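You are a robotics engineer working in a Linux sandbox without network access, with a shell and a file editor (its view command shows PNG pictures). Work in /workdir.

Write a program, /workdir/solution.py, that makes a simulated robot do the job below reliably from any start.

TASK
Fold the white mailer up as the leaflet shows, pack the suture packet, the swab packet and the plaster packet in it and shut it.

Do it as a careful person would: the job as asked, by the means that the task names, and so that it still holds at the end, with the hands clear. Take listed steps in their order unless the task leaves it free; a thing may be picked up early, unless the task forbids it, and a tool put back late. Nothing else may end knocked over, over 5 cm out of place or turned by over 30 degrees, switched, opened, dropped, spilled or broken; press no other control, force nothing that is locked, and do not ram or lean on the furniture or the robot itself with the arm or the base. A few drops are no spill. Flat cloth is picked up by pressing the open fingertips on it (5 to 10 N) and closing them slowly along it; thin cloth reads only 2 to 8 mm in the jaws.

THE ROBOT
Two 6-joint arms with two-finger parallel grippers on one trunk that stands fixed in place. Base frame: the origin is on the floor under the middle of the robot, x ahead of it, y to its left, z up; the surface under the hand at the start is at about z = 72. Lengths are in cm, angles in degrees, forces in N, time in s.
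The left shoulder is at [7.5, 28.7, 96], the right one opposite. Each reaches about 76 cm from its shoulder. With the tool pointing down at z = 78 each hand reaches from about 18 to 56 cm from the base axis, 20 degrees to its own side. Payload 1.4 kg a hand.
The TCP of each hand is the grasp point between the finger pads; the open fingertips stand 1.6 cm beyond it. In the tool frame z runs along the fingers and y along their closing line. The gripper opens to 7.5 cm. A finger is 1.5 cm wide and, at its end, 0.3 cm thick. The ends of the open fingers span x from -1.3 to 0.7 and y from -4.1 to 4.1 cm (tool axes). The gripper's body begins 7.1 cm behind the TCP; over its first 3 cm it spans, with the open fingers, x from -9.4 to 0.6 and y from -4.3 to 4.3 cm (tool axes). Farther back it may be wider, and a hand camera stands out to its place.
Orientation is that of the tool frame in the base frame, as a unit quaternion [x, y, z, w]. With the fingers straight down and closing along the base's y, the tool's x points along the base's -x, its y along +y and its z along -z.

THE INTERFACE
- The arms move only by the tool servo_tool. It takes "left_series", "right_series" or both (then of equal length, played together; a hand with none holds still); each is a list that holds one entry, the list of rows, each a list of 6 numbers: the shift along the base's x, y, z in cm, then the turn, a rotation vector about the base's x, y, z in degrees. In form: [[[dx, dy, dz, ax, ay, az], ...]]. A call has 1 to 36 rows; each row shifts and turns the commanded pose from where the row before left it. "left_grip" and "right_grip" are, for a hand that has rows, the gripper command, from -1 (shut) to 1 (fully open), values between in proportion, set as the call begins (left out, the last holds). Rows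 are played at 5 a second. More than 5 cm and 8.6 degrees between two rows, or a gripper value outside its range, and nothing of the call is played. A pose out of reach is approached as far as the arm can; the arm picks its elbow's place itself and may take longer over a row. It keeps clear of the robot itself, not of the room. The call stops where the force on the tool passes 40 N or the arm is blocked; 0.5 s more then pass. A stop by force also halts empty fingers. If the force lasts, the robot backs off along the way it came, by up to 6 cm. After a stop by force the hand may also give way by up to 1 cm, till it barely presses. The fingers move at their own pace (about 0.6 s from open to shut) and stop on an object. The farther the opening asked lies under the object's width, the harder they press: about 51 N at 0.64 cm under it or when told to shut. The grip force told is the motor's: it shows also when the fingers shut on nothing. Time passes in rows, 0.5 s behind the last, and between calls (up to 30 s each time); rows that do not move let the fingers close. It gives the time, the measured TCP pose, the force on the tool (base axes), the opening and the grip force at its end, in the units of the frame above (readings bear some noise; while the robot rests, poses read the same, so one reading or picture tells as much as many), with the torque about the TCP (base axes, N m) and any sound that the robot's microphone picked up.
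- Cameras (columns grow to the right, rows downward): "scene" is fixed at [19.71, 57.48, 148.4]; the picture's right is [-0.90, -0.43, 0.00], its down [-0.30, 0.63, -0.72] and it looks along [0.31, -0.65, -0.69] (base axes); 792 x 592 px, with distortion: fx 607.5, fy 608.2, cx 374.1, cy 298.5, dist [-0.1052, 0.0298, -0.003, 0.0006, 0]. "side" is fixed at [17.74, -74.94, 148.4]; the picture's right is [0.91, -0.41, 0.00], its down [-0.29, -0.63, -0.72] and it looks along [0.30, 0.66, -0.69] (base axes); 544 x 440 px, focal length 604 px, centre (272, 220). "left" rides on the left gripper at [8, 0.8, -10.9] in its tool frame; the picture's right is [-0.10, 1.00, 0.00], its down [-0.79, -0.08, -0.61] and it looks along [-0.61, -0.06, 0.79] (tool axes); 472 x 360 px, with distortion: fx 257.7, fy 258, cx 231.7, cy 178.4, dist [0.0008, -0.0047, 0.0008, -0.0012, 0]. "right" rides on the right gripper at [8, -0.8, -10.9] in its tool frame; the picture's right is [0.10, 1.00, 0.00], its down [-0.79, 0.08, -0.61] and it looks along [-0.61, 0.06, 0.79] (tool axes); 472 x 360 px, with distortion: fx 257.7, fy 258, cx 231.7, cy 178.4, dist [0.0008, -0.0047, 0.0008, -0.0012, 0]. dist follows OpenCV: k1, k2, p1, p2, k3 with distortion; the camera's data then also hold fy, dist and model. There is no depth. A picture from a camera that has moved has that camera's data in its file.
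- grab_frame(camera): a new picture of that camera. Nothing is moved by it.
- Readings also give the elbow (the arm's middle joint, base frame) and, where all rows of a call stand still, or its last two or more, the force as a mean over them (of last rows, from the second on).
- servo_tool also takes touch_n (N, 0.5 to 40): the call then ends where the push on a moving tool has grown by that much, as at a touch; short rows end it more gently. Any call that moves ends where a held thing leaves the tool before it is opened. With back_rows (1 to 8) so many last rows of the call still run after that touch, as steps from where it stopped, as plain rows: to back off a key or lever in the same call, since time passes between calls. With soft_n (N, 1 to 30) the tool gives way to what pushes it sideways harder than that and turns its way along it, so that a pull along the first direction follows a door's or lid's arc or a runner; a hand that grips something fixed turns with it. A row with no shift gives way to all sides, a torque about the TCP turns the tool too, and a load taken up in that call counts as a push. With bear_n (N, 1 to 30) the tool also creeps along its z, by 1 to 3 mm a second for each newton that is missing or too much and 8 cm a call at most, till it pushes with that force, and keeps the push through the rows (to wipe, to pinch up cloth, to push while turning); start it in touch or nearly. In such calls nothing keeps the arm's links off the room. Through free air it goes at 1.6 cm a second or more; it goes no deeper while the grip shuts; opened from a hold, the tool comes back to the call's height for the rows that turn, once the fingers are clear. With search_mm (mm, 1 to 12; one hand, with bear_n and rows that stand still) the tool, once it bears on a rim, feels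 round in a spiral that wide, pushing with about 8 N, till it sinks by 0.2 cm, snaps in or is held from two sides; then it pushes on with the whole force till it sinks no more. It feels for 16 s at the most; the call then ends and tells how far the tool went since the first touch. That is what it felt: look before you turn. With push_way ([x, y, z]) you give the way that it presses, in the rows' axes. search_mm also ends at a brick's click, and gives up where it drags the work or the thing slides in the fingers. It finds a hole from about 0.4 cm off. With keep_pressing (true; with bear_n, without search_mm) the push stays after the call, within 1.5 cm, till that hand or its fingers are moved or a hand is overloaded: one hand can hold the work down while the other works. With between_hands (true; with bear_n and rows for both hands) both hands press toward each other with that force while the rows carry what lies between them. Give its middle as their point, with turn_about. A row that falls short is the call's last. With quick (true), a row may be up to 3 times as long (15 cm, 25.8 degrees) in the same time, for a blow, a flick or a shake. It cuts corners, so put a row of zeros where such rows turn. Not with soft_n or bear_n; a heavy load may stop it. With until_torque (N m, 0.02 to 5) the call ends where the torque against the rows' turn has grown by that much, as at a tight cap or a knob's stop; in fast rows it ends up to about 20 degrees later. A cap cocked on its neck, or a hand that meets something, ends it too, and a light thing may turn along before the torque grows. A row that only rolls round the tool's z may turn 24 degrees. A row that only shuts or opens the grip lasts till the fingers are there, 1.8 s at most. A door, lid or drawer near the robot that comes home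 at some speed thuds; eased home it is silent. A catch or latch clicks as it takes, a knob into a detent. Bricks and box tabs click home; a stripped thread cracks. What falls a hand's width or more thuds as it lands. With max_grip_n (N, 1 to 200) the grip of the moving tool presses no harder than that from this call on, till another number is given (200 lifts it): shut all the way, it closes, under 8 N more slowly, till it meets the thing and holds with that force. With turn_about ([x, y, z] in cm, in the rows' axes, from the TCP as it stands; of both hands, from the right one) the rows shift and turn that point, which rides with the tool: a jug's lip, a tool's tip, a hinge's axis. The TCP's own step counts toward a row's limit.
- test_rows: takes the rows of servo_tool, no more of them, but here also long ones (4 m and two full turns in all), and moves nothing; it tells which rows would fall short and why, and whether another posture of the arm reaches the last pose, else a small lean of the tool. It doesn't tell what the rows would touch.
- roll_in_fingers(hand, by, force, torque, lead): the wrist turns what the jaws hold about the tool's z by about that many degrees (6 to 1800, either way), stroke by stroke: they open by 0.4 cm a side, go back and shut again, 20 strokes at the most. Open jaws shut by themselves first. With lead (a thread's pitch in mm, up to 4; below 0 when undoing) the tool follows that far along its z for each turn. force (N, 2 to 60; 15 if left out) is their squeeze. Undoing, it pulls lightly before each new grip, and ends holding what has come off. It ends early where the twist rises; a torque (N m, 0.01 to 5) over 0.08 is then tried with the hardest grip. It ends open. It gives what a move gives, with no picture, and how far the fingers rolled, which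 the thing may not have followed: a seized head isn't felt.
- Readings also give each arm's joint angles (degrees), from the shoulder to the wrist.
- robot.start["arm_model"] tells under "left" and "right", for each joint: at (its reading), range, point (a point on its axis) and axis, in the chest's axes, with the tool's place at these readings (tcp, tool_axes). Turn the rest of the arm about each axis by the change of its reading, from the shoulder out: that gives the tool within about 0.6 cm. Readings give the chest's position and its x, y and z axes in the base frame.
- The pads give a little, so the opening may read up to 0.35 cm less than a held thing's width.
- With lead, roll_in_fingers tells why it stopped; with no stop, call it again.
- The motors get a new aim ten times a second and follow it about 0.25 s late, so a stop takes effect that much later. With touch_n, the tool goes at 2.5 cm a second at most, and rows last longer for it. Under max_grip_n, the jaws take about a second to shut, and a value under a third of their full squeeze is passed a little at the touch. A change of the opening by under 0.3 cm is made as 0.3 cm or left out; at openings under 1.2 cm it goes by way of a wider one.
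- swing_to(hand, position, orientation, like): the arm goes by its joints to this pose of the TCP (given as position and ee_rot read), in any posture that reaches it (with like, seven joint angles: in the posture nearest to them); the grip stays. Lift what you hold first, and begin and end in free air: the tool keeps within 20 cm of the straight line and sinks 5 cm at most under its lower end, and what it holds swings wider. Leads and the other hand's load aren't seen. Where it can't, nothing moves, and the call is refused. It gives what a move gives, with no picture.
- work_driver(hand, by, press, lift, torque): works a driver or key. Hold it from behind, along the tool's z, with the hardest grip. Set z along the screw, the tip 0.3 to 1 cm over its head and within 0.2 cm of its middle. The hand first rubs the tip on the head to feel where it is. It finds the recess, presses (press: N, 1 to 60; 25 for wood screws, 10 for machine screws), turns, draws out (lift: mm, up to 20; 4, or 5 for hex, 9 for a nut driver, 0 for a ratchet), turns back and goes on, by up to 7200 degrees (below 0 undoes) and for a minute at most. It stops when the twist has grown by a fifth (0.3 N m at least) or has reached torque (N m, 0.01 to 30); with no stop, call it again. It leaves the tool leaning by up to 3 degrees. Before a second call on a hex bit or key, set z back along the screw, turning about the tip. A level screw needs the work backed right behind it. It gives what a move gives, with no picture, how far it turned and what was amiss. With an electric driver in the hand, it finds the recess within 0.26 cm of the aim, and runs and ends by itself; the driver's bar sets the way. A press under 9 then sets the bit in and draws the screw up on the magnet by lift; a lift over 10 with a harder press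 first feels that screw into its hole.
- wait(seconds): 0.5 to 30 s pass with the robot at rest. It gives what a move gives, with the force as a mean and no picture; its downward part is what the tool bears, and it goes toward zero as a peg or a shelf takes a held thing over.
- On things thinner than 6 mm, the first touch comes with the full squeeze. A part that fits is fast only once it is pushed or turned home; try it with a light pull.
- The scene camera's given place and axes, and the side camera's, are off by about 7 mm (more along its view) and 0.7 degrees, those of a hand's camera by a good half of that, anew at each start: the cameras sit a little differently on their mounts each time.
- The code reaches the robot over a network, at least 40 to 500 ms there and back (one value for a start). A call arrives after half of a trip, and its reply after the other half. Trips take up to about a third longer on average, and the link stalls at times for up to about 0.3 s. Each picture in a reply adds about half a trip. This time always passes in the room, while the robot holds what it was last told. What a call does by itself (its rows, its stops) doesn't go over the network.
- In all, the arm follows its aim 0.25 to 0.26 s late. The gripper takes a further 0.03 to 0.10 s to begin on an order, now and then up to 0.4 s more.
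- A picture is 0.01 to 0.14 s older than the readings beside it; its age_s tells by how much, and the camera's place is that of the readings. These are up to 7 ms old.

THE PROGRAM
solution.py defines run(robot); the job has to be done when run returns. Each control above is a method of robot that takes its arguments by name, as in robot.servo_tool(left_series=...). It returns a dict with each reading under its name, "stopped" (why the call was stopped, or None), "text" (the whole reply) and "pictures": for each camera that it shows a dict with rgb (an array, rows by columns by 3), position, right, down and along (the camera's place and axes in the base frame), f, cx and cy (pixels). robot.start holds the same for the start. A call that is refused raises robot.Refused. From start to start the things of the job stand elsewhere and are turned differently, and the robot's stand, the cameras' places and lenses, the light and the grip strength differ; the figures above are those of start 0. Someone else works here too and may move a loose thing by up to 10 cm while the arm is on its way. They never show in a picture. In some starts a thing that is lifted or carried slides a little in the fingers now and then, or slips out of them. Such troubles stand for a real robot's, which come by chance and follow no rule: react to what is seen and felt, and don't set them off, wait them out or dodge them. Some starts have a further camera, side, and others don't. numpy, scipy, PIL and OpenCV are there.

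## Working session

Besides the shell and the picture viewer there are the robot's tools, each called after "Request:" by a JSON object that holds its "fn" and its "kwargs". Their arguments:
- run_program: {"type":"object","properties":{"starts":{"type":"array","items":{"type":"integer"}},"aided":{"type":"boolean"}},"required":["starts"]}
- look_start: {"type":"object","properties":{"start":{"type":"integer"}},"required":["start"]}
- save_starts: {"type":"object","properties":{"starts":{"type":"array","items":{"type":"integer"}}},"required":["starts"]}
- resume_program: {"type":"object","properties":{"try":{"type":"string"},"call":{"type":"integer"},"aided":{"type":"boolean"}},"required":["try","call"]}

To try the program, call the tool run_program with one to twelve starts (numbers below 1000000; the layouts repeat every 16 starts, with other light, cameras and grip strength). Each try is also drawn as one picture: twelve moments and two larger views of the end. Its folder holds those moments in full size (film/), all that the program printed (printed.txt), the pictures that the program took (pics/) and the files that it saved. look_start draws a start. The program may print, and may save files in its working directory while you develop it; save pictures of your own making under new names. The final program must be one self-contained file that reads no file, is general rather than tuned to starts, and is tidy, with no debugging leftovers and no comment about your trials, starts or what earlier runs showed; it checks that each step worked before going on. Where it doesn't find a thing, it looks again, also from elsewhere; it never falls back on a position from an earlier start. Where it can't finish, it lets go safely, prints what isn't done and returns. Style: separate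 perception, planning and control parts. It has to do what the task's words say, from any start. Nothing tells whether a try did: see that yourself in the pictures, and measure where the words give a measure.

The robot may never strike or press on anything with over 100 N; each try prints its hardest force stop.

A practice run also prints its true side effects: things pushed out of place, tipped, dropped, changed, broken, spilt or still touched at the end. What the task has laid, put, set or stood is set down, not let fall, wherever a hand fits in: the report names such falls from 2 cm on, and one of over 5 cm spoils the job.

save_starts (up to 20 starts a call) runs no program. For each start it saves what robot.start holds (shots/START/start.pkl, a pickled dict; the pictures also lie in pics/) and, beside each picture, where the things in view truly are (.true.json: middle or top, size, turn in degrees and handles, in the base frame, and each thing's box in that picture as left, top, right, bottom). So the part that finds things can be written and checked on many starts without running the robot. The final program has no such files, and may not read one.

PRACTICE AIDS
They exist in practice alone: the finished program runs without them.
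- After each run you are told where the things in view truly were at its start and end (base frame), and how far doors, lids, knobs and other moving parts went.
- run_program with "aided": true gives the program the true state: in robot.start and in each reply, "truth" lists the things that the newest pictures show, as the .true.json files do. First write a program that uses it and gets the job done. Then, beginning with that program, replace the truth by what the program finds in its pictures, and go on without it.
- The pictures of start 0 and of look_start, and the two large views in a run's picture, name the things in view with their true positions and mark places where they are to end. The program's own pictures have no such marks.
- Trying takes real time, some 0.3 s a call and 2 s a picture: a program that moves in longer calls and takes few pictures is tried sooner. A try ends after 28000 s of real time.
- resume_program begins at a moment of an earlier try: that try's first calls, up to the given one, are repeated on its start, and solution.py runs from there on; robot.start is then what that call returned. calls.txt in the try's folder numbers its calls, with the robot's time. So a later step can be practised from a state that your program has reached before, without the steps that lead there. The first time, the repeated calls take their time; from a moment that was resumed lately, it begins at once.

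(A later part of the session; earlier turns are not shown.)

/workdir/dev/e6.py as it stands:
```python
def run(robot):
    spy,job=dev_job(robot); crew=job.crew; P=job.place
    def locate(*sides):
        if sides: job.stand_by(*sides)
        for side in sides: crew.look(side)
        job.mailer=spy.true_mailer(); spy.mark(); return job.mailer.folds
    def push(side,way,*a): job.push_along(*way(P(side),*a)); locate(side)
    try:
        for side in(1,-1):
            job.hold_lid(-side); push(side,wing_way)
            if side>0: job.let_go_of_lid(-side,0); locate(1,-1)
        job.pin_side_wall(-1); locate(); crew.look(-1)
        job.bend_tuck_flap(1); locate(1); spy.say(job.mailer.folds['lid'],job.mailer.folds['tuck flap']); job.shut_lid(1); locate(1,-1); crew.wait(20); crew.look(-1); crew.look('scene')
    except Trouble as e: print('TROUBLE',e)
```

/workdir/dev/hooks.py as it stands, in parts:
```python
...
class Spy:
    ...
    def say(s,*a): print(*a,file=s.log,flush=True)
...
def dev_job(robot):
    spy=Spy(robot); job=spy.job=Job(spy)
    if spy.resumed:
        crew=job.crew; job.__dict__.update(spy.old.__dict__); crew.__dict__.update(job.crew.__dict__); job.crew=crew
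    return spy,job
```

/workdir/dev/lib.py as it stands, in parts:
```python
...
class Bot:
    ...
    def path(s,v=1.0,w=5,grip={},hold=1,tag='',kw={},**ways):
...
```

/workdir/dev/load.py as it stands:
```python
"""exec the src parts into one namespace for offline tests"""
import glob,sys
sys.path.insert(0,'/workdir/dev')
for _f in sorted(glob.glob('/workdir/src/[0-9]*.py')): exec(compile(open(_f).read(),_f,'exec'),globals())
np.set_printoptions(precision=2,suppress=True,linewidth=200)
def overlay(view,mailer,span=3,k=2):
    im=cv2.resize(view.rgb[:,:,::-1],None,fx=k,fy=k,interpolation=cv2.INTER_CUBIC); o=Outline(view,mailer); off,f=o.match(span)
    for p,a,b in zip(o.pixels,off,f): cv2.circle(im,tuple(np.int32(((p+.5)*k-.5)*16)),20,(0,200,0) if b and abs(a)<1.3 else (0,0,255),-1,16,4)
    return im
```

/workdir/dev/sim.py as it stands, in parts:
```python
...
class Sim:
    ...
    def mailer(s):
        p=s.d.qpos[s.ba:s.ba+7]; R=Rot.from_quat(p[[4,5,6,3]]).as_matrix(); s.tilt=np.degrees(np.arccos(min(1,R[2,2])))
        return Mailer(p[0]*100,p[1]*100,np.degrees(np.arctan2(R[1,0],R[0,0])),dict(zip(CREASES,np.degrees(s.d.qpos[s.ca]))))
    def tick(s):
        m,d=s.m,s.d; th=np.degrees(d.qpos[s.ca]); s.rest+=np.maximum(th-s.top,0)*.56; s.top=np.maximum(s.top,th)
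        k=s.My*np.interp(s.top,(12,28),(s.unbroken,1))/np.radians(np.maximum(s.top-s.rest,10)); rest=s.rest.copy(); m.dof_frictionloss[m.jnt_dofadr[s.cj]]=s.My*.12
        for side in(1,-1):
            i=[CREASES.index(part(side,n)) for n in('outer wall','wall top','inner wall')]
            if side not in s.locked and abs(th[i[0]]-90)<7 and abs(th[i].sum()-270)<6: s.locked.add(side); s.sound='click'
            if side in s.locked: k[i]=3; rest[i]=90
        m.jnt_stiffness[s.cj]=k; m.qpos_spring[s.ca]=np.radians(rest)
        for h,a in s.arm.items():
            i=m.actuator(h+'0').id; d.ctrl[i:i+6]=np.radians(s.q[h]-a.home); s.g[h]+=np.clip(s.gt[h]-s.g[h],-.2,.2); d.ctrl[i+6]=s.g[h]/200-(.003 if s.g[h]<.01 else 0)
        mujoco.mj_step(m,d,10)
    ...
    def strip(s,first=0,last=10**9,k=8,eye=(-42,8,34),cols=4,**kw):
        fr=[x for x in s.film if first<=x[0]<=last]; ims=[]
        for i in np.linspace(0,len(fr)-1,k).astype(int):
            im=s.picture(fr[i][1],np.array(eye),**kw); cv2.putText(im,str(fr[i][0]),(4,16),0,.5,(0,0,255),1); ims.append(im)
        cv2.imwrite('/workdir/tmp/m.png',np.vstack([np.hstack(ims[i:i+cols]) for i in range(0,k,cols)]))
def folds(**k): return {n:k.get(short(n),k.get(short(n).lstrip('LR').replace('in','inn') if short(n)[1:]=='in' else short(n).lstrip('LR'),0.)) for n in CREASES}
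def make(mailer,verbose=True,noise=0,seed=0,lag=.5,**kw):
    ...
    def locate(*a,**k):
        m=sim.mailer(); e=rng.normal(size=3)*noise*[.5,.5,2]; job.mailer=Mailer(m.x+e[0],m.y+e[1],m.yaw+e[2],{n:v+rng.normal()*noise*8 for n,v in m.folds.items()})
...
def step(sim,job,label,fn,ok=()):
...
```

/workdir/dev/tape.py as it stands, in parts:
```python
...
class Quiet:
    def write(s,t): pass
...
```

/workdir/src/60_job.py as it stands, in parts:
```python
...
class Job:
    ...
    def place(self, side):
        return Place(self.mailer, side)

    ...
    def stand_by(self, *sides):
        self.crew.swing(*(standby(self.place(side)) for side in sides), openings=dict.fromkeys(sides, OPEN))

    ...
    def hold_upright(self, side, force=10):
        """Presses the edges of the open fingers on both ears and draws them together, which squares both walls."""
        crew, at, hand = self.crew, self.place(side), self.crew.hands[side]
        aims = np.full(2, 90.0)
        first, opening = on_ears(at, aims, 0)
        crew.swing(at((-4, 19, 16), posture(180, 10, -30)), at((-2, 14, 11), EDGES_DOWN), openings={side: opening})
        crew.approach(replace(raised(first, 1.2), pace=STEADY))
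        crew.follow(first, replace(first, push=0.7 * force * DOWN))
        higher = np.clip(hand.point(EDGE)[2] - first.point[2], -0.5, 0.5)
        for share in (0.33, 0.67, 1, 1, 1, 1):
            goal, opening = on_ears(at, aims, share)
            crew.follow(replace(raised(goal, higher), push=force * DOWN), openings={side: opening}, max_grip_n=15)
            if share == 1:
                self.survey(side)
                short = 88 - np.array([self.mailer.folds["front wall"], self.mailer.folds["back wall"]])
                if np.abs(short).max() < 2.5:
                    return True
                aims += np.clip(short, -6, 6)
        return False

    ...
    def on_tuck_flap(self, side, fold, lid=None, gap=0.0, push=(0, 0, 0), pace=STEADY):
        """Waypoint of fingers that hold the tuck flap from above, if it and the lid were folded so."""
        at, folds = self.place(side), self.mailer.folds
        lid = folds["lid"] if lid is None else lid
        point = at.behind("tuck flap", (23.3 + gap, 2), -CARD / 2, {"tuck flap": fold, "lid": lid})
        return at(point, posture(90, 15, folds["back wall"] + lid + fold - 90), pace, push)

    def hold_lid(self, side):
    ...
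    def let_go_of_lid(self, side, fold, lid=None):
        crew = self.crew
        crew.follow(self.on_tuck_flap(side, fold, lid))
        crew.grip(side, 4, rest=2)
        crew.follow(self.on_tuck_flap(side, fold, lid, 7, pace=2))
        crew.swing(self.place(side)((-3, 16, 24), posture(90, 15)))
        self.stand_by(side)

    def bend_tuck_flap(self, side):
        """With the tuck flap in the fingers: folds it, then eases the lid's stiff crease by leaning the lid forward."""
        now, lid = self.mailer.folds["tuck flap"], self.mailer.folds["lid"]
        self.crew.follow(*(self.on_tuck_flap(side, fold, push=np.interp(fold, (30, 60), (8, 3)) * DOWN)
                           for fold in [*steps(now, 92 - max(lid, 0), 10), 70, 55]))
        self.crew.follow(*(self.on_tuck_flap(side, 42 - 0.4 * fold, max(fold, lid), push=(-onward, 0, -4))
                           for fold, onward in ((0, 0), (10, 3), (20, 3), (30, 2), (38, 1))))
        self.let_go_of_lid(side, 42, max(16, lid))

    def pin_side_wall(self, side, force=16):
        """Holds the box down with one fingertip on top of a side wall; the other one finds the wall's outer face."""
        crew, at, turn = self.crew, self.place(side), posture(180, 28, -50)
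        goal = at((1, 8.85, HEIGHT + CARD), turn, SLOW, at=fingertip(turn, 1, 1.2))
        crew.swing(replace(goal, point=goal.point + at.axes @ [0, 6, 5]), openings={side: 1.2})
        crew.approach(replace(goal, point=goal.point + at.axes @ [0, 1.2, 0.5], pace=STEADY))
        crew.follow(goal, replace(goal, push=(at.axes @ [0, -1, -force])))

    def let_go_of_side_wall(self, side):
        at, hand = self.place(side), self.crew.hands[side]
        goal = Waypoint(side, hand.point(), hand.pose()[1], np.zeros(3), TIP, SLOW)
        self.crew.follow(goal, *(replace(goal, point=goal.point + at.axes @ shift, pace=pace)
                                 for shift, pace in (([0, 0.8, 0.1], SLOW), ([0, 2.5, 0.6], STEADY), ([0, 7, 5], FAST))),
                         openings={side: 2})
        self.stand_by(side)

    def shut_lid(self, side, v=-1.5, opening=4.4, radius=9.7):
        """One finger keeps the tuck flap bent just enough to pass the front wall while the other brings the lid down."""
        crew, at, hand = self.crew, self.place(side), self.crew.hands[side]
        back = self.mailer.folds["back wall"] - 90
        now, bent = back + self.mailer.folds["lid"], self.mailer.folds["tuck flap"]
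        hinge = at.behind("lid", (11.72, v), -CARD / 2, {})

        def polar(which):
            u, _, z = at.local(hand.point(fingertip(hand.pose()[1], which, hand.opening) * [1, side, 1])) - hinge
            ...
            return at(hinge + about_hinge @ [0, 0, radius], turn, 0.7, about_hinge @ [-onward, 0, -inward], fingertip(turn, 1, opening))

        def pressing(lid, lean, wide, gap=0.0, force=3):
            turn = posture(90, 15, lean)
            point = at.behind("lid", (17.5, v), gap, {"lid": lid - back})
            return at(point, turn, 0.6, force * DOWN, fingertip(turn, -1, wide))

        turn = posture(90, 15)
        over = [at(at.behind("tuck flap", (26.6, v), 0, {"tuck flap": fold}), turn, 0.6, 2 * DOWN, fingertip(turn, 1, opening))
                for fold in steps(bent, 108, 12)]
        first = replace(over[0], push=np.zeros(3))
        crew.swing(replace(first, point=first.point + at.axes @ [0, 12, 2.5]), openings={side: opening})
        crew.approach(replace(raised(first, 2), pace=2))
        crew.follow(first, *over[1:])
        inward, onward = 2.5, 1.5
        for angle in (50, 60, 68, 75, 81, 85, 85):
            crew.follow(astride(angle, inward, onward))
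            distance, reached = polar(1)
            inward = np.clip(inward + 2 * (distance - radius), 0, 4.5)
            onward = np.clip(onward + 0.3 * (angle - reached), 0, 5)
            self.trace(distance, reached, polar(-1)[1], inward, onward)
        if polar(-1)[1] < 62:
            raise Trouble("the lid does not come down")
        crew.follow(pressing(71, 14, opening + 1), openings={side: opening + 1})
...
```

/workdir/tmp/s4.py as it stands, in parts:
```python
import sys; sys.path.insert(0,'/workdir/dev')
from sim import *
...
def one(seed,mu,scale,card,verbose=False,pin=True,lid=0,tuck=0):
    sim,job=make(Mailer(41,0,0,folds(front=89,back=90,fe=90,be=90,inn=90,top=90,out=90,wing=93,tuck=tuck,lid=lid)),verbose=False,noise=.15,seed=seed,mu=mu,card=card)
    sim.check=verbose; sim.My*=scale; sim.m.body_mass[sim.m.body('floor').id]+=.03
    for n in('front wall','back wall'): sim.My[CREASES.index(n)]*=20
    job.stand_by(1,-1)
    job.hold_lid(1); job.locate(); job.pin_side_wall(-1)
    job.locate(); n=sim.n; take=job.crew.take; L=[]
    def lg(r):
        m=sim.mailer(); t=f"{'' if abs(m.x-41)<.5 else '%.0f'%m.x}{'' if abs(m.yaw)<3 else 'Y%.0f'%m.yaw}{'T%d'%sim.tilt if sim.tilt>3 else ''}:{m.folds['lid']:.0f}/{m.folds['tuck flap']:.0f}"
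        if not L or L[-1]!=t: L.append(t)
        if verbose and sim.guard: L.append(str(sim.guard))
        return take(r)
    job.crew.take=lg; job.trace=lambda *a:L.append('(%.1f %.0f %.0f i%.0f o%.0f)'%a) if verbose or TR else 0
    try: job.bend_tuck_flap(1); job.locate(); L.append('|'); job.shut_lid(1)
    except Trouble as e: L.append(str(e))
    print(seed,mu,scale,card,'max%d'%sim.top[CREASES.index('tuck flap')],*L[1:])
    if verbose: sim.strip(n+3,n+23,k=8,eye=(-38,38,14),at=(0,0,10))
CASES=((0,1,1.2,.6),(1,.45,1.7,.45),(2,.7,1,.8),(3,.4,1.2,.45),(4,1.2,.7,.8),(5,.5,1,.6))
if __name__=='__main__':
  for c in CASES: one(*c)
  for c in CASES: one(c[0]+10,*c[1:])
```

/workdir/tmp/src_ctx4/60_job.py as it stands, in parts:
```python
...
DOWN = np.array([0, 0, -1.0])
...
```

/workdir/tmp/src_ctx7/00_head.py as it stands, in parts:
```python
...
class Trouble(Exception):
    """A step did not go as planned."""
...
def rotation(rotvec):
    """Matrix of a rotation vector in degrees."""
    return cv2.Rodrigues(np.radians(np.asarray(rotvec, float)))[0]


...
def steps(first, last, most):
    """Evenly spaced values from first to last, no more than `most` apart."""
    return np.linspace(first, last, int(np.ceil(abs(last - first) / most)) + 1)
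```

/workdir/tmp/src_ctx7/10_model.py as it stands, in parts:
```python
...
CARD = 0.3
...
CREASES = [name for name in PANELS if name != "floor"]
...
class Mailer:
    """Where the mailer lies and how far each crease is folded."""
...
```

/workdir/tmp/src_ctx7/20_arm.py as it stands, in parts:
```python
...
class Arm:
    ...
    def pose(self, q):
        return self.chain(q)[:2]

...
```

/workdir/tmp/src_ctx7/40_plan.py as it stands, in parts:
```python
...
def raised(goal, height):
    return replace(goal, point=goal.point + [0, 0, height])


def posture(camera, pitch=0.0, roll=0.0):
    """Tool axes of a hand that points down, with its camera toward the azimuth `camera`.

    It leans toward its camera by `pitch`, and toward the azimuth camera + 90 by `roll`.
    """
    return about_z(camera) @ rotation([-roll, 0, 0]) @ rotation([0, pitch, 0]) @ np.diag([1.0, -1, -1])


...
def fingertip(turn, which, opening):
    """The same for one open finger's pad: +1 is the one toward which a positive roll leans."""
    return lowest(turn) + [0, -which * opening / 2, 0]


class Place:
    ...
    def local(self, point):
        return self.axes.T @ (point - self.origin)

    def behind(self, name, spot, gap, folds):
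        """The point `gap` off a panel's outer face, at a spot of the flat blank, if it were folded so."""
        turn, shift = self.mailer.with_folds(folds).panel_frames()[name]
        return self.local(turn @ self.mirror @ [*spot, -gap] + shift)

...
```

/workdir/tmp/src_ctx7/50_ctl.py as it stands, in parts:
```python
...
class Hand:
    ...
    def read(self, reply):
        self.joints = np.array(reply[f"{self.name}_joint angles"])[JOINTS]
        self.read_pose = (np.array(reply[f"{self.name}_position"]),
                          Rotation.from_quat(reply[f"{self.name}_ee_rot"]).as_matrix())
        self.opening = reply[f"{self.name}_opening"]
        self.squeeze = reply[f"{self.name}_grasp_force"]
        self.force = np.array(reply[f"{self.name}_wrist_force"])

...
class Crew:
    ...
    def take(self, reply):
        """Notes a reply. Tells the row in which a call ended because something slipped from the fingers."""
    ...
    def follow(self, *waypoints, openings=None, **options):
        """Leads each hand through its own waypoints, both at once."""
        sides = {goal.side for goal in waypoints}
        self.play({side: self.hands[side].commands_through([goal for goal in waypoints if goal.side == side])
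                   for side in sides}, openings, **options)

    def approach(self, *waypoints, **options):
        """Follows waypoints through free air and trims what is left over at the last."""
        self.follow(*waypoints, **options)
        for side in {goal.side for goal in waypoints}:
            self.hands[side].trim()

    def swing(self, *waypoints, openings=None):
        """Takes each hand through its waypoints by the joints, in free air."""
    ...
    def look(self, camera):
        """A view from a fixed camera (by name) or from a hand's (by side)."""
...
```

```bash
cd /workdir && python3 - <<'EOF'
s=open('dev/sim.py').read()
s=s.replace("s.rest+=np.maximum(th-s.top,0)*.56; s.top=np.maximum(s.top,th)","s.top=np.maximum(s.top,np.abs(th)); rg=.44*s.top+5.6; s.rest=np.clip(s.rest,th-rg,th+rg)")
s=s.replace("np.radians(np.maximum(s.top-s.rest,10))","np.radians(rg)")
open('dev/sim.py','w').write(s)
s=open('src/60_job.py').read()
old=s[s.index("        self.crew.follow(*(self.on_tuck_flap(side, fold, push=np.interp(fold, (30, 60), (8, 3)) * DOWN)"):s.index("    def pin_side_wall")]
new='''        self.crew.follow(*(self.on_tuck_flap(side, fold, np.interp(fold, (40, 120), (lid, -28)), push=np.interp(fold, (30, 60), (8, 2)) * DOWN)
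                           for fold in [*steps(now, 120, 10), 90, 65]))
        self.crew.follow(*(self.on_tuck_flap(side, 58 - 0.6 * fold, max(fold, lid), push=(-onward, 0, -4))
                           for fold, onward in ((0, 0), (10, 3), (20, 3), (30, 2), (38, 1))))
        self.let_go_of_lid(side, 56, max(16, lid))

'''
s=s.replace(old,new)
s=s.replace('''(26.6, v), 0, {"tuck flap": fold}), turn, 0.6, 2 * DOWN, fingertip(turn, 1, opening))
                for fold in steps(bent, 108, 12)]''','''(26.6, v), 0, {"tuck flap": fold, "lid": now - back + 0.15 * (fold - bent)}),
                   turn, 0.6, rotation([0, -30, 0]) @ [0, 0, -2], fingertip(turn, 1, opening)) for fold in steps(bent, 108, 12)]''')
s=s.replace("for angle in (50, 60, 68, 75, 81, 85, 85):","for angle in (52, 60, 68, 75, 81, 85, 85):")
open('src/60_job.py','w').write(s)
s=open('tmp/s4.py').read()
s=s[:s.index("if __name__")]+'''if __name__=='__main__':
  k=int(sys.argv[1])
  for c in CASES: one(c[0]+k,*c[1:],verbose=c[0]==0 and k==0)
'''
s=s.replace("TR=1","TR=0")
open('tmp/s4.py','w').write(s)
EOF
(python3 tmp/s4.py 0 > tmp/a0.txt & python3 tmp/s4.py 10 > tmp/a1.txt; wait); cat tmp/a0.txt tmp/a1.txt
```

```text
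0 1 1.2 0.6 max112 :-5/63 :37/34 :14/56 :15/56 :14/54 :15/54 | :15/55 :15/56 :27/71 :28/71 (12.2 38 18 i4 o5) :51/85 (10.7 59 41 i4 o5) :70/76 (10.6 73 62 i4 o3) :75/82 (10.4 79 67 i4 o2) :76/82 (10.4 81 66 i4 o2) :79/80 (10.5 84 70 i4 o3) :79/79 (10.5 84 71 i4 o3) :79/71 :82/63 :83/61 :83/60 :87/48 :50/55 :49/56
1 0.45 1.7 0.45 max115 :-1/60 :41/32 :19/53 :19/54 :18/54 :17/53 | :17/54 :18/54 :31/93 :33/99 :38/107 :44/114 :52/115 :61/114 :70/110 :71/110 :72/101 :71/101 :72/101 :92/88 :91/88
2 0.7 1 0.8 max112 :-3/63 :39/33 :16/56 :16/53 :16/54 | :17/54 :17/55 :33/64 :40/102 :41/105 :53/101 :61/99 :62/99 :64/99 :65/99 the lid does not come down
3 0.4 1.2 0.45 max113 :-1/60 :43/29 :19/53 :18/53 | :18/54 :19/54 :35/96 :39/101 :43/107 :49/113 :56/114 :64/113 :74/108 :74/107 :74/100 :77/99 :78/99 :79/98 :92/88 :91/88
4 1.2 0.7 0.8 max113 :-5/63 :38/33 :14/56 :15/56 :15/53 :16/54 | :16/54 :16/55 :28/71 :28/70 :56/86 :75/77 :76/80 :79/77 :81/75 :82/74 :81/67 :85/59 :85/58 :87/41 :53/54 :52/55
5 0.5 1 0.6 max119 :-7/64 :36/35 :14/57 :15/57 :14/56 | :15/57 :27/105 :33/112 :41/114 :46/119 :53/120 :59/120 :71/117 :72/101 :74/100 :76/100 :92/88 :91/88
10 1 1.2 0.6 max114 :-5/61 :39/32 :16/55 :16/53 | :16/54 :17/55 :27/102 :30/109 :34/112 :39/114 :53/112 :65/109 :73/106 :75/106 :75/98 :76/99 :76/100 :92/88 :91/88
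11 0.45 1.7 0.45 max115 :-1/60 :42/31 :20/53 :19/53 :17/52 :18/53 | :18/53 :33/94 :35/101 :39/108 :45/115 :53/116 :61/116 :69/114 :70/114 :71/101 :71/102 :92/88 :91/88 :91/89
12 0.7 1 0.8 max109 :-1/62 :44/30 :21/54 :20/54 :18/51 :19/52 | :19/53 :43/87 :43/100 :45/106 :49/108 :60/107 :71/102 :78/97 :79/97 :77/98 :78/98 :78/99 :92/88 :91/88
13 0.4 1.2 0.45 max115 :-2/61 :43/29 :19/52 :19/53 :18/53 | :19/54 :34/96 :38/102 :41/109 :47/115 :55/115 :68/111 :75/107 :75/100 :80/98 :80/97 :81/97 :92/88 :91/88
14 1.2 0.7 0.8 max112 :-4/62 :39/32 :15/55 :15/56 :15/53 :16/53 | :16/54 :16/55 :26/104 :31/113 :33/113 :48/103 :60/99 :62/97 :65/95 the lid does not come down
15 0.5 1 0.6 max124 :-2/64 :41/33 :18/56 :17/52 | :18/53 :18/54 :32/104 :37/110 :42/117 :44/125 :51/125 :59/124 :70/121 :72/102 :77/100 :77/99 :78/99 :92/88 :91/89
```

View /workdir/tmp/m.png

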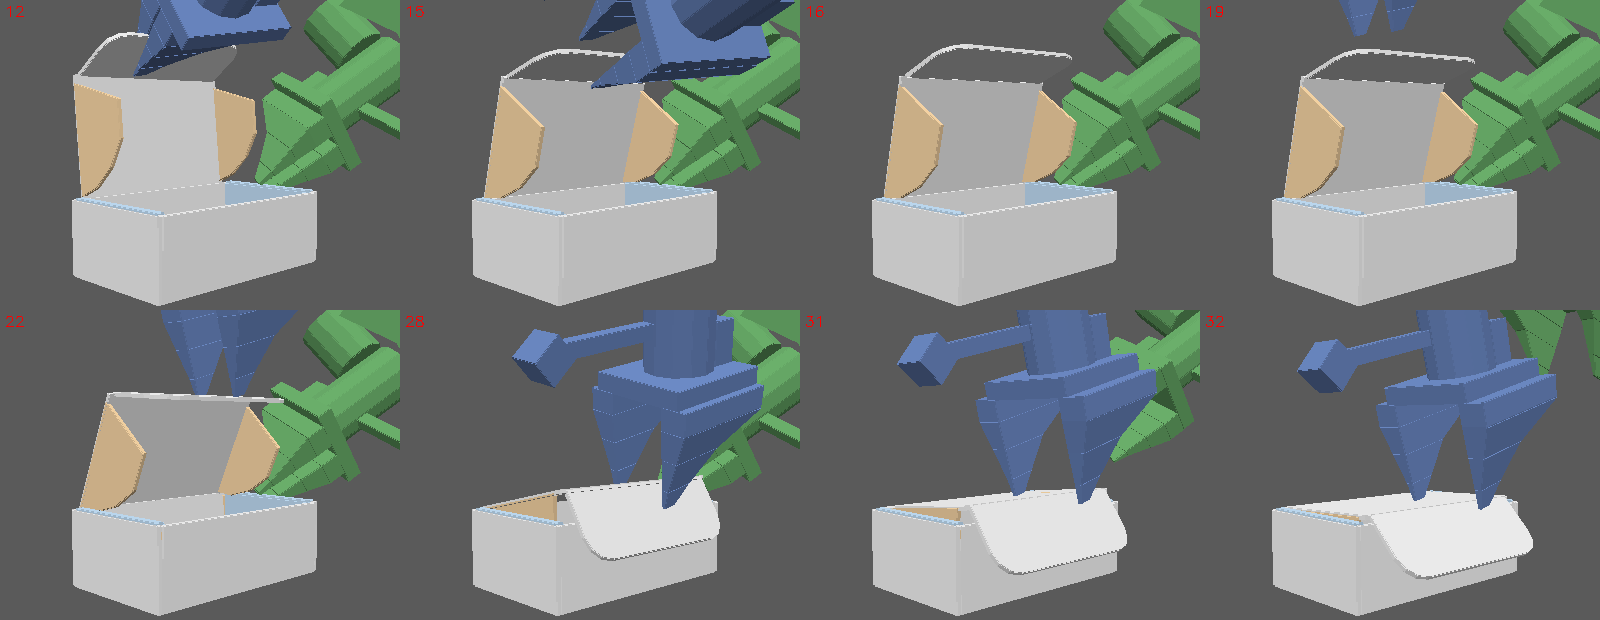

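```bash
cd /workdir && cat > tmp/s6.py <<'EOF'
import sys; sys.path.insert(0,'/workdir/dev')
from sim import *
def one(seed,mu,scale,card,verbose=False,lid=16,tuck=54,**kw):
    sim,job=make(Mailer(42,0,0,folds(front=89,back=90,fe=90,be=90,inn=90,top=90,out=90,wing=93,tuck=tuck,lid=lid)),verbose=False,noise=.15,seed=seed,mu=mu,card=card)
    sim.check=verbose; sim.My*=scale; sim.m.body_mass[sim.m.body('floor').id]+=.03
    for n in('front wall','back wall'): sim.My[CREASES.index(n)]*=20
    job.stand_by(1,-1); job.pin_side_wall(-1)
    job.locate(); n=sim.n; take=job.crew.take; L=[]
    def lg(r):
        m=sim.mailer(); t=f"{'' if abs(m.x-42)<.5 else '%.0f'%m.x}{'' if abs(m.yaw)<3 else 'Y%.0f'%m.yaw}{'T%d'%sim.tilt if sim.tilt>3 else ''}:{m.folds['lid']:.0f}/{m.folds['tuck flap']:.0f}"
        if not L or L[-1]!=t: L.append(t)
        if verbose and sim.guard: L.append(str(sim.guard))
        return take(r)
    job.crew.take=lg; job.trace=lambda *a:L.append('(%.1f %.0f %.0f i%.0f o%.0f)'%a) if verbose else 0
    if verbose: sim.watch=('lid','tuck'); sim.every=2
    try: job.shut_lid(1,**kw)
    except Trouble as e: L.append(str(e))
    print(seed,mu,scale,card,'max%d'%sim.top[CREASES.index('tuck flap')],*L[1:],flush=True)
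    if verbose: sim.strip(n+3,n+7,k=8,eye=(-3,60,8),at=(0,0,13),f=1100)
CASES=((0,1,1.2,.6),(1,.45,1.7,.45),(2,.7,1,.8),(3,.4,1.2,.45),(4,1.2,.7,.8),(5,.5,1,.6))
if __name__=='__main__':
  k=int(sys.argv[1])
  if len(sys.argv)>2: c=CASES[int(sys.argv[2])]; one(c[0]+k,*c[1:],verbose=True)
  else:
    for c in CASES: one(c[0]+k,*c[1:])
EOF
python3 tmp/s6.py 0 0 | cut -c1-200 | (head -24; echo; tail -1); sed -n '/def arm_parts/,/^def /p' dev/geo.py | head -50; grep -n -i "finger" dev/geo.py | head
```

```text
     7 42.0 -0.0 T0 lid=17 tuck=67 l.fb0>tuck:1.4
     7 42.0 -0.0 T0 lid=19 tuck=73 l.fa0>lid:1.8 l.fb0>tuck:1.3
     7 42.0 -0.0 T0 lid=20 tuck=73 l.fa0>lid:5.2 l.fb0>tuck:1.3
     7 42.0 -0.0 T0 lid=22 tuck=72 l.fa0>lid:12.7 l.fb0>tuck:1.0
     7 42.0 -0.0 T0 lid=26 tuck=71 l.fa0>lid:15.8 l.fb0>tuck:0.9
     7 42.0 -0.0 T0 lid=29 tuck=70 l.fa0>lid:14.3 l.fb0>tuck:1.2
     8 42.0 -0.0 T0 lid=30 tuck=68 l.fa0>lid:21.1 l.fb0>tuck:0.6
     9 42.0 -0.1 T0 lid=38 tuck=95 l.fb0>tuck:3.5
     9 42.0 -0.1 T0 lid=50 tuck=91 l.fa0>lid:7.0 l.fb0>tuck:3.8
     10 42.0 -0.1 T0 lid=58 tuck=84 l.fa0>lid:8.2 l.fb0>tuck:5.2
     10 42.1 -0.1 T0 lid=71 tuck=72 l.fa0>lid:5.0 l.fb0>tuck:2.6
     11 42.1 -0.1 T0 lid=73 tuck=72 l.fa0>lid:2.7 l.fb0>tuck:3.5
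     11 42.1 -0.1 T0 lid=77 tuck=78 l.fb0>tuck:4.8
     11 42.1 -0.2 T0 lid=77 tuck=79 l.fb0>tuck:4.9
     12 42.1 -0.3 T0 lid=77 tuck=79 l.fb0>tuck:7.1
     12 42.1 -0.4 T0 lid=78 tuck=79 l.fb0>tuck:6.6
     13 42.1 -0.4 T0 lid=79 tuck=78 l.fb0>tuck:8.3
     14 42.2 -0.5 T0 lid=80 tuck=78 l.fb0>tuck:8.0
     14 42.2 -0.6 T0 lid=80 tuck=77 l.fb0>tuck:7.7
     15 42.2 -0.6 T0 lid=80 tuck=68 l.fb0>tuck:1.3
     16 42.2 -0.6 T0 lid=77 tuck=60 l.fa0>lid:3.0
     16 42.2 -0.6 T0 lid=78 tuck=60 l.fa0>lid:2.7
     16 42.2 -0.6 T0 lid=79 tuck=60 l.fa0>lid:2.7
     16 42.2 -0.6 T0 lid=82 tuck=60 l.fa0>lid:2.5

def arm_parts(kin,side,q,op):
    p,R,P,A=kin.chain(q); out={k:v@R.T+p for k,v in hand_parts(side,op).items()}
    y=A[3]; zt=np.cross(A[4],y); zt*=np.sign(zt@R[:,2]); x=np.cross(y,zt); x*=np.sign(x@(P[4]-P[3]))
    j5=P[3]+7.4*zt
    out['j5']=cyl(j5+x*3.2,j5+x*9.2,2.9)
    out['l4']=np.array([P[3]+x*i+y*j+zt*k for i,k in((0,-2),(7.5,1),(7.5,5),(0,2.5)) for j in(-3,3)])
    out['j4']=cyl(P[3]-3.3*y,P[3]+3.3*y,3.0)
    f=unit(P[3]-P[2]); n=np.cross(f,y); n*=np.sign(n[2]+1e-6) 
    ff=unit(24.5*f-6*n); nn=unit(6*f+24.5*n)
    out['fore']=cyl(P[2]+6*nn,P[3],3.0); out['elbow']=np.vstack([cyl(P[2]-4.5*y,P[2]+4.5*y,3.5),cyl(P[2]+6*nn+2*ff-4.5*y,P[2]+6*nn+2*ff+4.5*y,3)])
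    out['upper']=cyl(P[1],P[2],3.0)
    return out
BEAM=boxv([-7,16],[-43,43],[79.5,87])
def draw(pic,parts,im=None,wire=False,M=None,c=None):
8:def finger(sg,op):
18:        for i,v in enumerate(finger(sg,op)): P[f'{n}{i}']=v
```

```bash
cd /workdir && python3 - <<'EOF'
s=open('src/60_job.py').read()
i=s.index('    def shut_lid')
s=s[:i]+'''    def shut_lid(self, side, v=-1.5, radius=9.55):
        """One finger keeps the tuck flap bent just enough to pass the front wall while the other brings the lid down."""
        crew, at, hand = self.crew, self.place(side), self.crew.hands[side]
        back = self.mailer.folds["back wall"] - 90
        now, bent = back + self.mailer.folds["lid"], self.mailer.folds["tuck flap"]
        hinge = at.behind("lid", (11.72, v), -CARD / 2, {})

        def polar(which):
            u, _, z = at.local(hand.point(fingertip(hand.pose()[1], which, hand.opening) * [1, side, 1])) - hinge
            return np.hypot(u, z), np.degrees(np.arctan2(-u, z))

        def pressing(lid, lean, opening, gap=0.0, force=3):
            turn = posture(90, 15, lean)
            point = at.behind("lid", (17.5, v), gap, {"lid": lid - back})
            return at(point, turn, 0.6, force * DOWN, fingertip(turn, -1, opening))

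        turn, widest = posture(90, 15), 5.8
        over = [at(at.behind("tuck flap", (26.4, v), 0, {"tuck flap": fold, "lid": now - back + 0.15 * (fold - bent)}),
                   turn, 0.6, rotation([0, -30, 0]) @ [0, 0, -2], fingertip(turn, 1, widest)) for fold in steps(bent, 108, 12)]
        first = replace(over[0], push=np.zeros(3))
        crew.swing(replace(first, point=first.point + at.axes @ [0, 12, 2.5]), openings={side: widest})
        crew.approach(replace(raised(first, 2), pace=2))
        crew.follow(first, *over[1:])
        inward, onward = 2.5, 1.5
        for angles in ((52, 60, 68, 75, 81, 85, 85), (75, 70, 70, 81, 85, 85)):
            for angle in angles:
                turn, about_hinge = posture(90, 15, np.clip(angle - 66, 0, 14)), rotation([0, -angle, 0])
                opening = max(hand.opening - 0.4, 4.4)
                crew.follow(at(hinge + about_hinge @ [0, 0, radius], turn, 0.7, about_hinge @ [-onward, 0, -inward],
                               fingertip(turn, 1, opening)), openings={side: opening})
                distance, reached = polar(1)
                inward = np.clip(inward + 2 * (distance - radius), 0, 4.5)
                onward = np.clip(onward + 0.3 * (angle - reached), 0, 5)
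                self.trace(distance, reached, polar(-1)[1], inward, onward)
            if polar(-1)[1] > 62:
                break
            radius, inward, onward = radius - 0.5, inward + 0.5, 1.5
        else:
            raise Trouble("the lid does not come down")
        crew.follow(pressing(71, 14, 5.4), openings={side: 5.4})
        crew.follow(pressing(74, 3, 6), pressing(80, 0, 7), openings={side: 7})
        self.let_go_of_side_wall(-side)
        crew.follow(pressing(90, 0, 7), pressing(90, 0, 7, force=12), rest=3)
        crew.follow(pressing(90, 0, 7), pressing(90, 0, 7, 2, 0), replace(pressing(90, 0, 7, 10, 0), pace=2))
        self.stand_by(side)

    def trace(self, *values):
        pass
'''
open('src/60_job.py','w').write(s)
EOF
(python3 tmp/s6.py 0 > tmp/a0.txt & python3 tmp/s6.py 10 > tmp/a1.txt; wait); cat tmp/a0.txt tmp/a1.txt; python3 - <<'EOF'
import sys; sys.path.insert(0,'/workdir/dev')
from sim import *
sim,job=make(Mailer(42,0,0,folds(front=89,back=90,fe=90,be=90,inn=90,top=90,out=90,wing=93)),verbose=False,noise=.1,seed=1,mu=.8,card=.6)
for n in('front wall','back wall'): sim.My[CREASES.index(n)]*=20
job.stand_by(1,-1); job.hold_lid(1); job.locate(); job.pin_side_wall(-1)
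step(sim,job,'bend',lambda:job.bend_tuck_flap(1))
EOF
```

```text
0 1 1.2 0.6 max124 :27/102 :31/111 :37/114 :39/120 :46/124 :58/121 :67/118 :71/102 :76/100 :92/88 :91/89
1 0.45 1.7 0.45 max118 :30/93 :35/101 :40/105 :44/113 :51/119 :57/119 :66/116 :67/116 :68/102 :69/102 :92/88 :91/89 :90/89
2 0.7 1 0.8 max122 :27/102 :31/112 :37/114 :39/119 :51/120 :65/115 :70/114 :71/114 :73/102 :74/101 :75/100 :76/100 :92/88 :91/88
3 0.4 1.2 0.45 max115 :30/94 :39/101 :44/106 :51/110 :57/115 :62/115 :71/111 :73/110 :73/101 :78/99 :79/98 :92/88 :91/88
4 1.2 0.7 0.8 max128 :27/111 :30/120 :35/122 :37/126 :50/127 :62/125 :69/124 :69/125 :73/103 :82/97 :82/96 :83/96 :92/88 :91/88 :91/89
5 0.5 1 0.6 max127 :31/99 :40/107 :44/115 :43/123 :47/128 :56/126 :67/124 :70/103 :74/101 :76/100 :92/88 :91/89 :90/89
10 1 1.2 0.6 max122 :25/103 :28/111 :30/115 :33/120 :53/115 :64/112 :69/110 :71/110 :72/101 :74/101 :75/101 :75/100 :92/88 :91/89
11 0.45 1.7 0.45 max120 :31/94 :36/101 :42/107 :48/111 :54/117 :60/118 :64/120 :58/120 :53/120 :64/120 :66/121 :67/121 the lid does not come down
12 0.7 1 0.8 max122 :29/103 :33/114 :39/116 :42/119 :49/123 :65/118 :71/117 :72/117 :73/101 :74/101 :76/100 :92/88 :91/88
13 0.4 1.2 0.45 max122 :32/99 :35/106 :39/112 :43/118 :50/122 :66/117 :72/115 :73/114 :75/101 :80/98 :81/97 :92/88 :91/89 :90/90
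14 1.2 0.7 0.8 max119 :25/104 :28/113 :30/116 :39/115 :57/113 :64/112 :69/110 :70/110 :72/102 :76/100 :78/99 :92/88 :91/88
15 0.5 1 0.6 max130 :31/102 :36/114 :38/121 :38/127 :44/130 :60/127 :67/127 :67/126 :70/107 :75/100 :76/100 :92/88 :91/89 :90/90
bend [10-17] t45 box 42.0 0.0 -0 back=90(84..91) lid=17(-14..41) tuck=52(-0..110) | l>tuck:18@10 r>Rtop:17@11 G:motor-beam=2.0@12
```

```bash
cd /workdir && sed -i 's/onward = np.clip(onward + 0.3 \* (angle - reached), 0, 5)/onward = np.clip(onward + 0.3 * (angle - reached), 0, 7)/; s/if polar(-1)\[1\] > 62:/if polar(-1)[1] > 61:/' src/60_job.py && python3 - <<'EOF'
s=open('/workdir/dev/e6.py').read()
s=s.replace("def run(robot):\n    spy,job=dev_job(robot); crew=job.crew; P=job.place\n","def run(robot):\n    spy,job=dev_job(robot); crew=job.crew; P=job.place\n    def trace(self,*a):\n        spy.say('trace',np.round(a,1))\n        if 55<a[1]<70: crew.look(-1)\n    Job.trace=trace\n")
open('/workdir/dev/e6.py','w').write(s)
EOF
python3 build.py dev/e6.py
```

```text
(no output)
```

Request:
{"fn": "resume_program", "kwargs": {"try": "044_start3", "call": 346, "aided": true}}

```text
start 3: the program ran to its end; ended at 1063 s after 74 calls; force stops 0; side effects: none; picture: runs/048_start3/film.png
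truly, at the start (base frame, cm): white mailer middle [35.3, 5.6, 72.1], turned -92.0 degrees; suture packet middle [37.5, 37.2, 72.8], turned 17.0 degrees; white mailer inside top [35.7, 5.6, 72.3], turned -92.0 degrees; swab packet middle [58.9, 28.5, 72.8], turned -123.0 degrees; plaster packet middle [42.7, -40.2, 72.8], turned -45.0 degrees; suture hank middle [33.8, 58.1, 75.7], turned -90.0 degrees; suture hank middle [33.8, 55.1, 75.7], turned -90.0 degrees; suture hank middle [33.8, 61.1, 75.7], turned -90.0 degrees; suture hank middle [33.8, 52.1, 75.7], turned -90.0 degrees; suture hank middle [33.8, 49.1, 75.7], turned -90.0 degrees; suture hank middle [33.8, 46.1, 75.7], turned -90.0 degrees; hank block middle [33.8, 53.5, 73.4], turned -90.0 degrees; white mailer right front ear middle [26.6, -5.5, 72.1], turned to -0.0 degrees (shut 90.0, open 0.0); domed lid middle [48.3, 55.0, 75.5], turned -90.0 degrees; white mailer right outer wall middle [34.9, -6.9, 72.1], turned to -0.0 degrees (shut 90.0, open 0.0); white mailer right wall top middle [34.8, -10.4, 72.1], turned to 0.0 degrees (shut 90.0, open 0.0)
truly, at the end (base frame, cm): white mailer middle [41.9, -0.4, 72.1], turned -88.0 degrees; suture packet middle [43.6, -0.5, 74.7], turned -89.0 degrees; swab packet middle [43.5, -0.1, 76.3], turned 91.0 degrees; white mailer left wall top middle [41.6, 8.6, 78.5], turned to 82.4 degrees (shut 90.0, open 0.0); white mailer right wall top middle [42.1, -9.4, 78.5], turned to 81.3 degrees (shut 90.0, open 0.0); white mailer left outer wall middle [41.6, 9.0, 75.3], turned to 89.6 degrees (shut 90.0, open 0.0); white mailer right outer wall middle [42.1, -9.7, 75.3], turned to 89.6 degrees (shut 90.0, open 0.0); white mailer left inner wall middle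 [41.6, 8.3, 75.4], turned to 96.9 degrees (shut 90.0, open 0.0); white mailer left lid wing middle [41.8, 7.7, 75.9], turned to 94.2 degrees (shut 90.0, open 0.0); white mailer right inner wall middle [42.1, -9.0, 75.5], turned to 97.9 degrees (shut 90.0, open 0.0); white mailer right lid wing middle [42.2, -8.4, 75.9], turned to 94.0 degrees (shut 90.0, open 0.0); white mailer lid middle [41.9, -0.4, 78.2], turned to 91.3 degrees (shut 90.0, open 0.0); white mailer front wall middle [36.4, -0.5, 75.3], turned to 89.2 degrees (shut 90.0, open 0.0); white mailer tuck flap middle [36.7, -0.5, 75.2], turned to 88.3 degrees (shut 90.0, open 0.0); white mailer back wall middle [47.2, -0.2, 75.3], turned to 91.2 degrees (shut 90.0, open 0.0); hank block middle [33.8, 53.5, 73.4], turned -90.0 degrees
truly, parts that move: white mailer right front ear turns from 90 (shut) to 0 (open) degrees: -0 at the start, -0 to 90 on the way, 89.5 at the end; white mailer right outer wall turns from 90 (shut) to 0 (open) degrees: -0 at the start, -0 to 90.4 on the way, 89.6 at the end; white mailer right wall top turns from 90 (shut) to 0 (open) degrees: 0 at the start, 0 to 81.3 on the way, 81.3 at the end; white mailer right lid wing turns from 90 (shut) to 0 (open) degrees: 0 at the start, 0 to 172 on the way, 94 at the end; white mailer left lid wing turns from 90 (shut) to 0 (open) degrees: 0.4 at the start, 0.4 to 172 on the way, 94.2 at the end; white mailer left wall top turns from 90 (shut) to 0 (open) degrees: 82.4 at the start, 82.4 to 82.4 on the way, 82.4 at the end; white mailer left outer wall turns from 90 (shut) to 0 (open) degrees: 89.6 at the start, 89.6 to 89.6 on the way, 89.6 at the end; white mailer left front ear turns from 90 (shut) to 0 (open) degrees: 89.5 at the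 start, 89.5 to 89.5 on the way, 89.5 at the end
```

```bash
cd /workdir; sed -n '/^383/,$p' runs/048_start3/log.txt | cut -c1-170; cp -r src tmp/src_ctx8; ls runs/048_start3/pics | grep png | tail -8
```

```text
383 t971 follow<pin_side_wall box 42.0 -0.6 1 | lid=-3 | r [2.1 9.4 6.6] F[  1  -4 -15] op1.3 g5
383 MARK 
384 t0 look<<module> box 42.0 -0.6 1 | 
385 t978 follow<bend_tuck_flap box 42.0 -0.5 1 | back=86 lid=-17 tuck=110 | l [ 8.7  2.  16. ] F[ 1  0 -1] op0.2 g52
386 t981 follow<bend_tuck_flap box 42.0 -0.5 1 | back=88 lid=-8 tuck=64 | l [ 6.7  2.2 17. ] F[ 1 -2  1] op0.2 g52
387 t984 follow<bend_tuck_flap box 42.0 -0.5 1 | back=91 lid=38 tuck=34 | l [-2.2  2.3 14.6] F[ 0  0 -6] op0.2 g52
388 t986 follow<let_go_of_lid box 42.0 -0.5 1 | lid=15 tuck=56 | l [ 1.5  2.3 16.5] F[1 0 1] op0.2 g52
389 t988 grip<let_go_of_lid box 42.0 -0.5 1 |  | l [ 1.6  2.  16.7] F[-1 -1  2] op4.0
390 t990 follow<let_go_of_lid box 42.0 -0.5 1 |  | l [-5.1  1.7 19. ] F[-1  3  2] op4.0
391 t995 swing<let_go_of_lid box 42.0 -0.5 1 | lid=12 tuck=46 | l [-3.  16.  22.9] F[0 0 2] op4.0
392 t997 swing<stand_by box 42.0 -0.5 1 |  | l [-2.9 20.9 18.3] F[-4  2 -1] op7.5
393 t998 swing<stand_by box 42.0 -0.5 1 |  | l [-3.  20.9 18.1] F[-3  1 -1] op7.5
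394 t0 look<locate box 42.0 -0.5 1 | 
394 MARK 
12.5 45.9
395 t1002 swing<shut_lid box 42.0 -0.5 1 |  | l [ 2.1 10.1 21.6] F[ 6 -2  2] op5.8
396 t1004 follow<approach box 42.0 -0.5 1 |  | l [-0.5 -1.6 21.2] F[ 1 -1 -1] op5.8
397 t1008 follow<shut_lid box 42.0 -0.5 1 | lid=30 tuck=106 | l [-2.6 -1.2 13.3] F[ 2  1 -5] op5.8
398 t1010 follow<shut_lid box 42.0 -0.5 1 | lid=37 tuck=111 | l [-3.  -1.2 12. ] F[-4  4 -4] op5.4
trace [10.  56.1 28.1  3.4  0.3]
399 t0 look<trace box 42.0 -0.5 1 | 
400 t1012 follow<shut_lid box 42.0 -0.5 1 | lid=40 tuck=116 | l [-2.9 -1.1 11.5] F[-3  3 -4] op5.0 g1
trace [ 9.7 58.8 33.1  3.6  0.6]
401 t0 look<trace box 42.0 -0.5 1 | 
402 t1014 follow<shut_lid box 42.0 -0.5 1 | tuck=125 | l [-2.9 -1.2 10.3] F[-1  3 -3] op4.7
trace [ 9.1 65.  41.1  2.7  1.5]
403 t0 look<trace box 42.0 -0.5 1 | 
404 t1016 follow<shut_lid box 42.0 -0.5 1 | lid=45 tuck=131 | l [-2.9 -1.4  9.4] F[-2  2 -4] op4.3 g2
trace [ 8.7 70.6 46.9  1.   2.9]
405 t1017 follow<shut_lid box 42.0 -0.5 1 | lid=50 | l [-3.1 -1.3  8.6] F[-3  2 -6] op4.3 g3
trace [ 8.7 75.8 52.4  0.   4.4]
406 t1018 follow<shut_lid box 42.0 -0.5 1 | lid=58 | l [-3.6 -1.3  7.9] F[ 1 -1 -8] op4.3 g2
trace [ 9.1 80.7 60.9  0.   5.7]
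407 t1020 follow<shut_lid box 42.0 -0.5 1 | lid=64 tuck=128 | l [-3.8 -1.3  7.6] F[ 0 -1 -8] op4.3 g3
trace [ 9.2 83.3 65.7  0.   6.2]
408 t1021 follow<shut_lid box 42.0 -0.5 1 | lid=66 tuck=116 | l [ 0.5 -1.3  8.4] F[-4  3 -2] op5.2 g3
409 t1023 follow<shut_lid box 42.0 -0.5 1 | lid=64 tuck=105 | l [ 0.9 -1.3  8.5] F[ 3 -4 -5] op7.0
410 t1027 follow<let_go_of_side_wall box 42.0 -0.4 2 | lid=67 | r [ 3.2 17.2 11.6] F[0 1 2] op2.0
411 t1031 swing<stand_by box 42.0 -0.4 2 |  | r [-3.1 21.  18.1] F[ 0 -1  3] op7.5
412 t1033 follow<shut_lid box 42.0 -0.4 2 | lid=91 tuck=88 | l [ 0.2 -1.3  6.4] F[  1  -4 -12] op7.0
413 t1036 follow<shut_lid box 41.9 -0.4 2 |  | l [-0.2 -1.4 16.5] F[0 0 2] op6.9
414 t1039 swing<stand_by box 41.9 -0.4 2 |  | l [-2.4 20.9 18. ] F[-4  1 -1] op7.5
415 t1040 swing<stand_by box 41.9 -0.4 2 |  | l [-2.5 20.9 17.8] F[-3  2 -1] op7.5 | r [-3.  21.  18.2] F[-1  0  1] op7.5
416 t0 look<locate box 41.9 -0.4 2 | 
417 t0 look<locate box 41.9 -0.4 2 | 
417 MARK 
418 t1062 wait<<module> box 41.9 -0.4 2 | 
419 t0 look<<module> box 41.9 -0.4 2 | 
420 t0 look<<module> box 41.9 -0.4 2 | 
452_left.png
458_right.png
460_right.png
462_right.png
475_left.png
476_right.png
479_right.png
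480_scene.png
```

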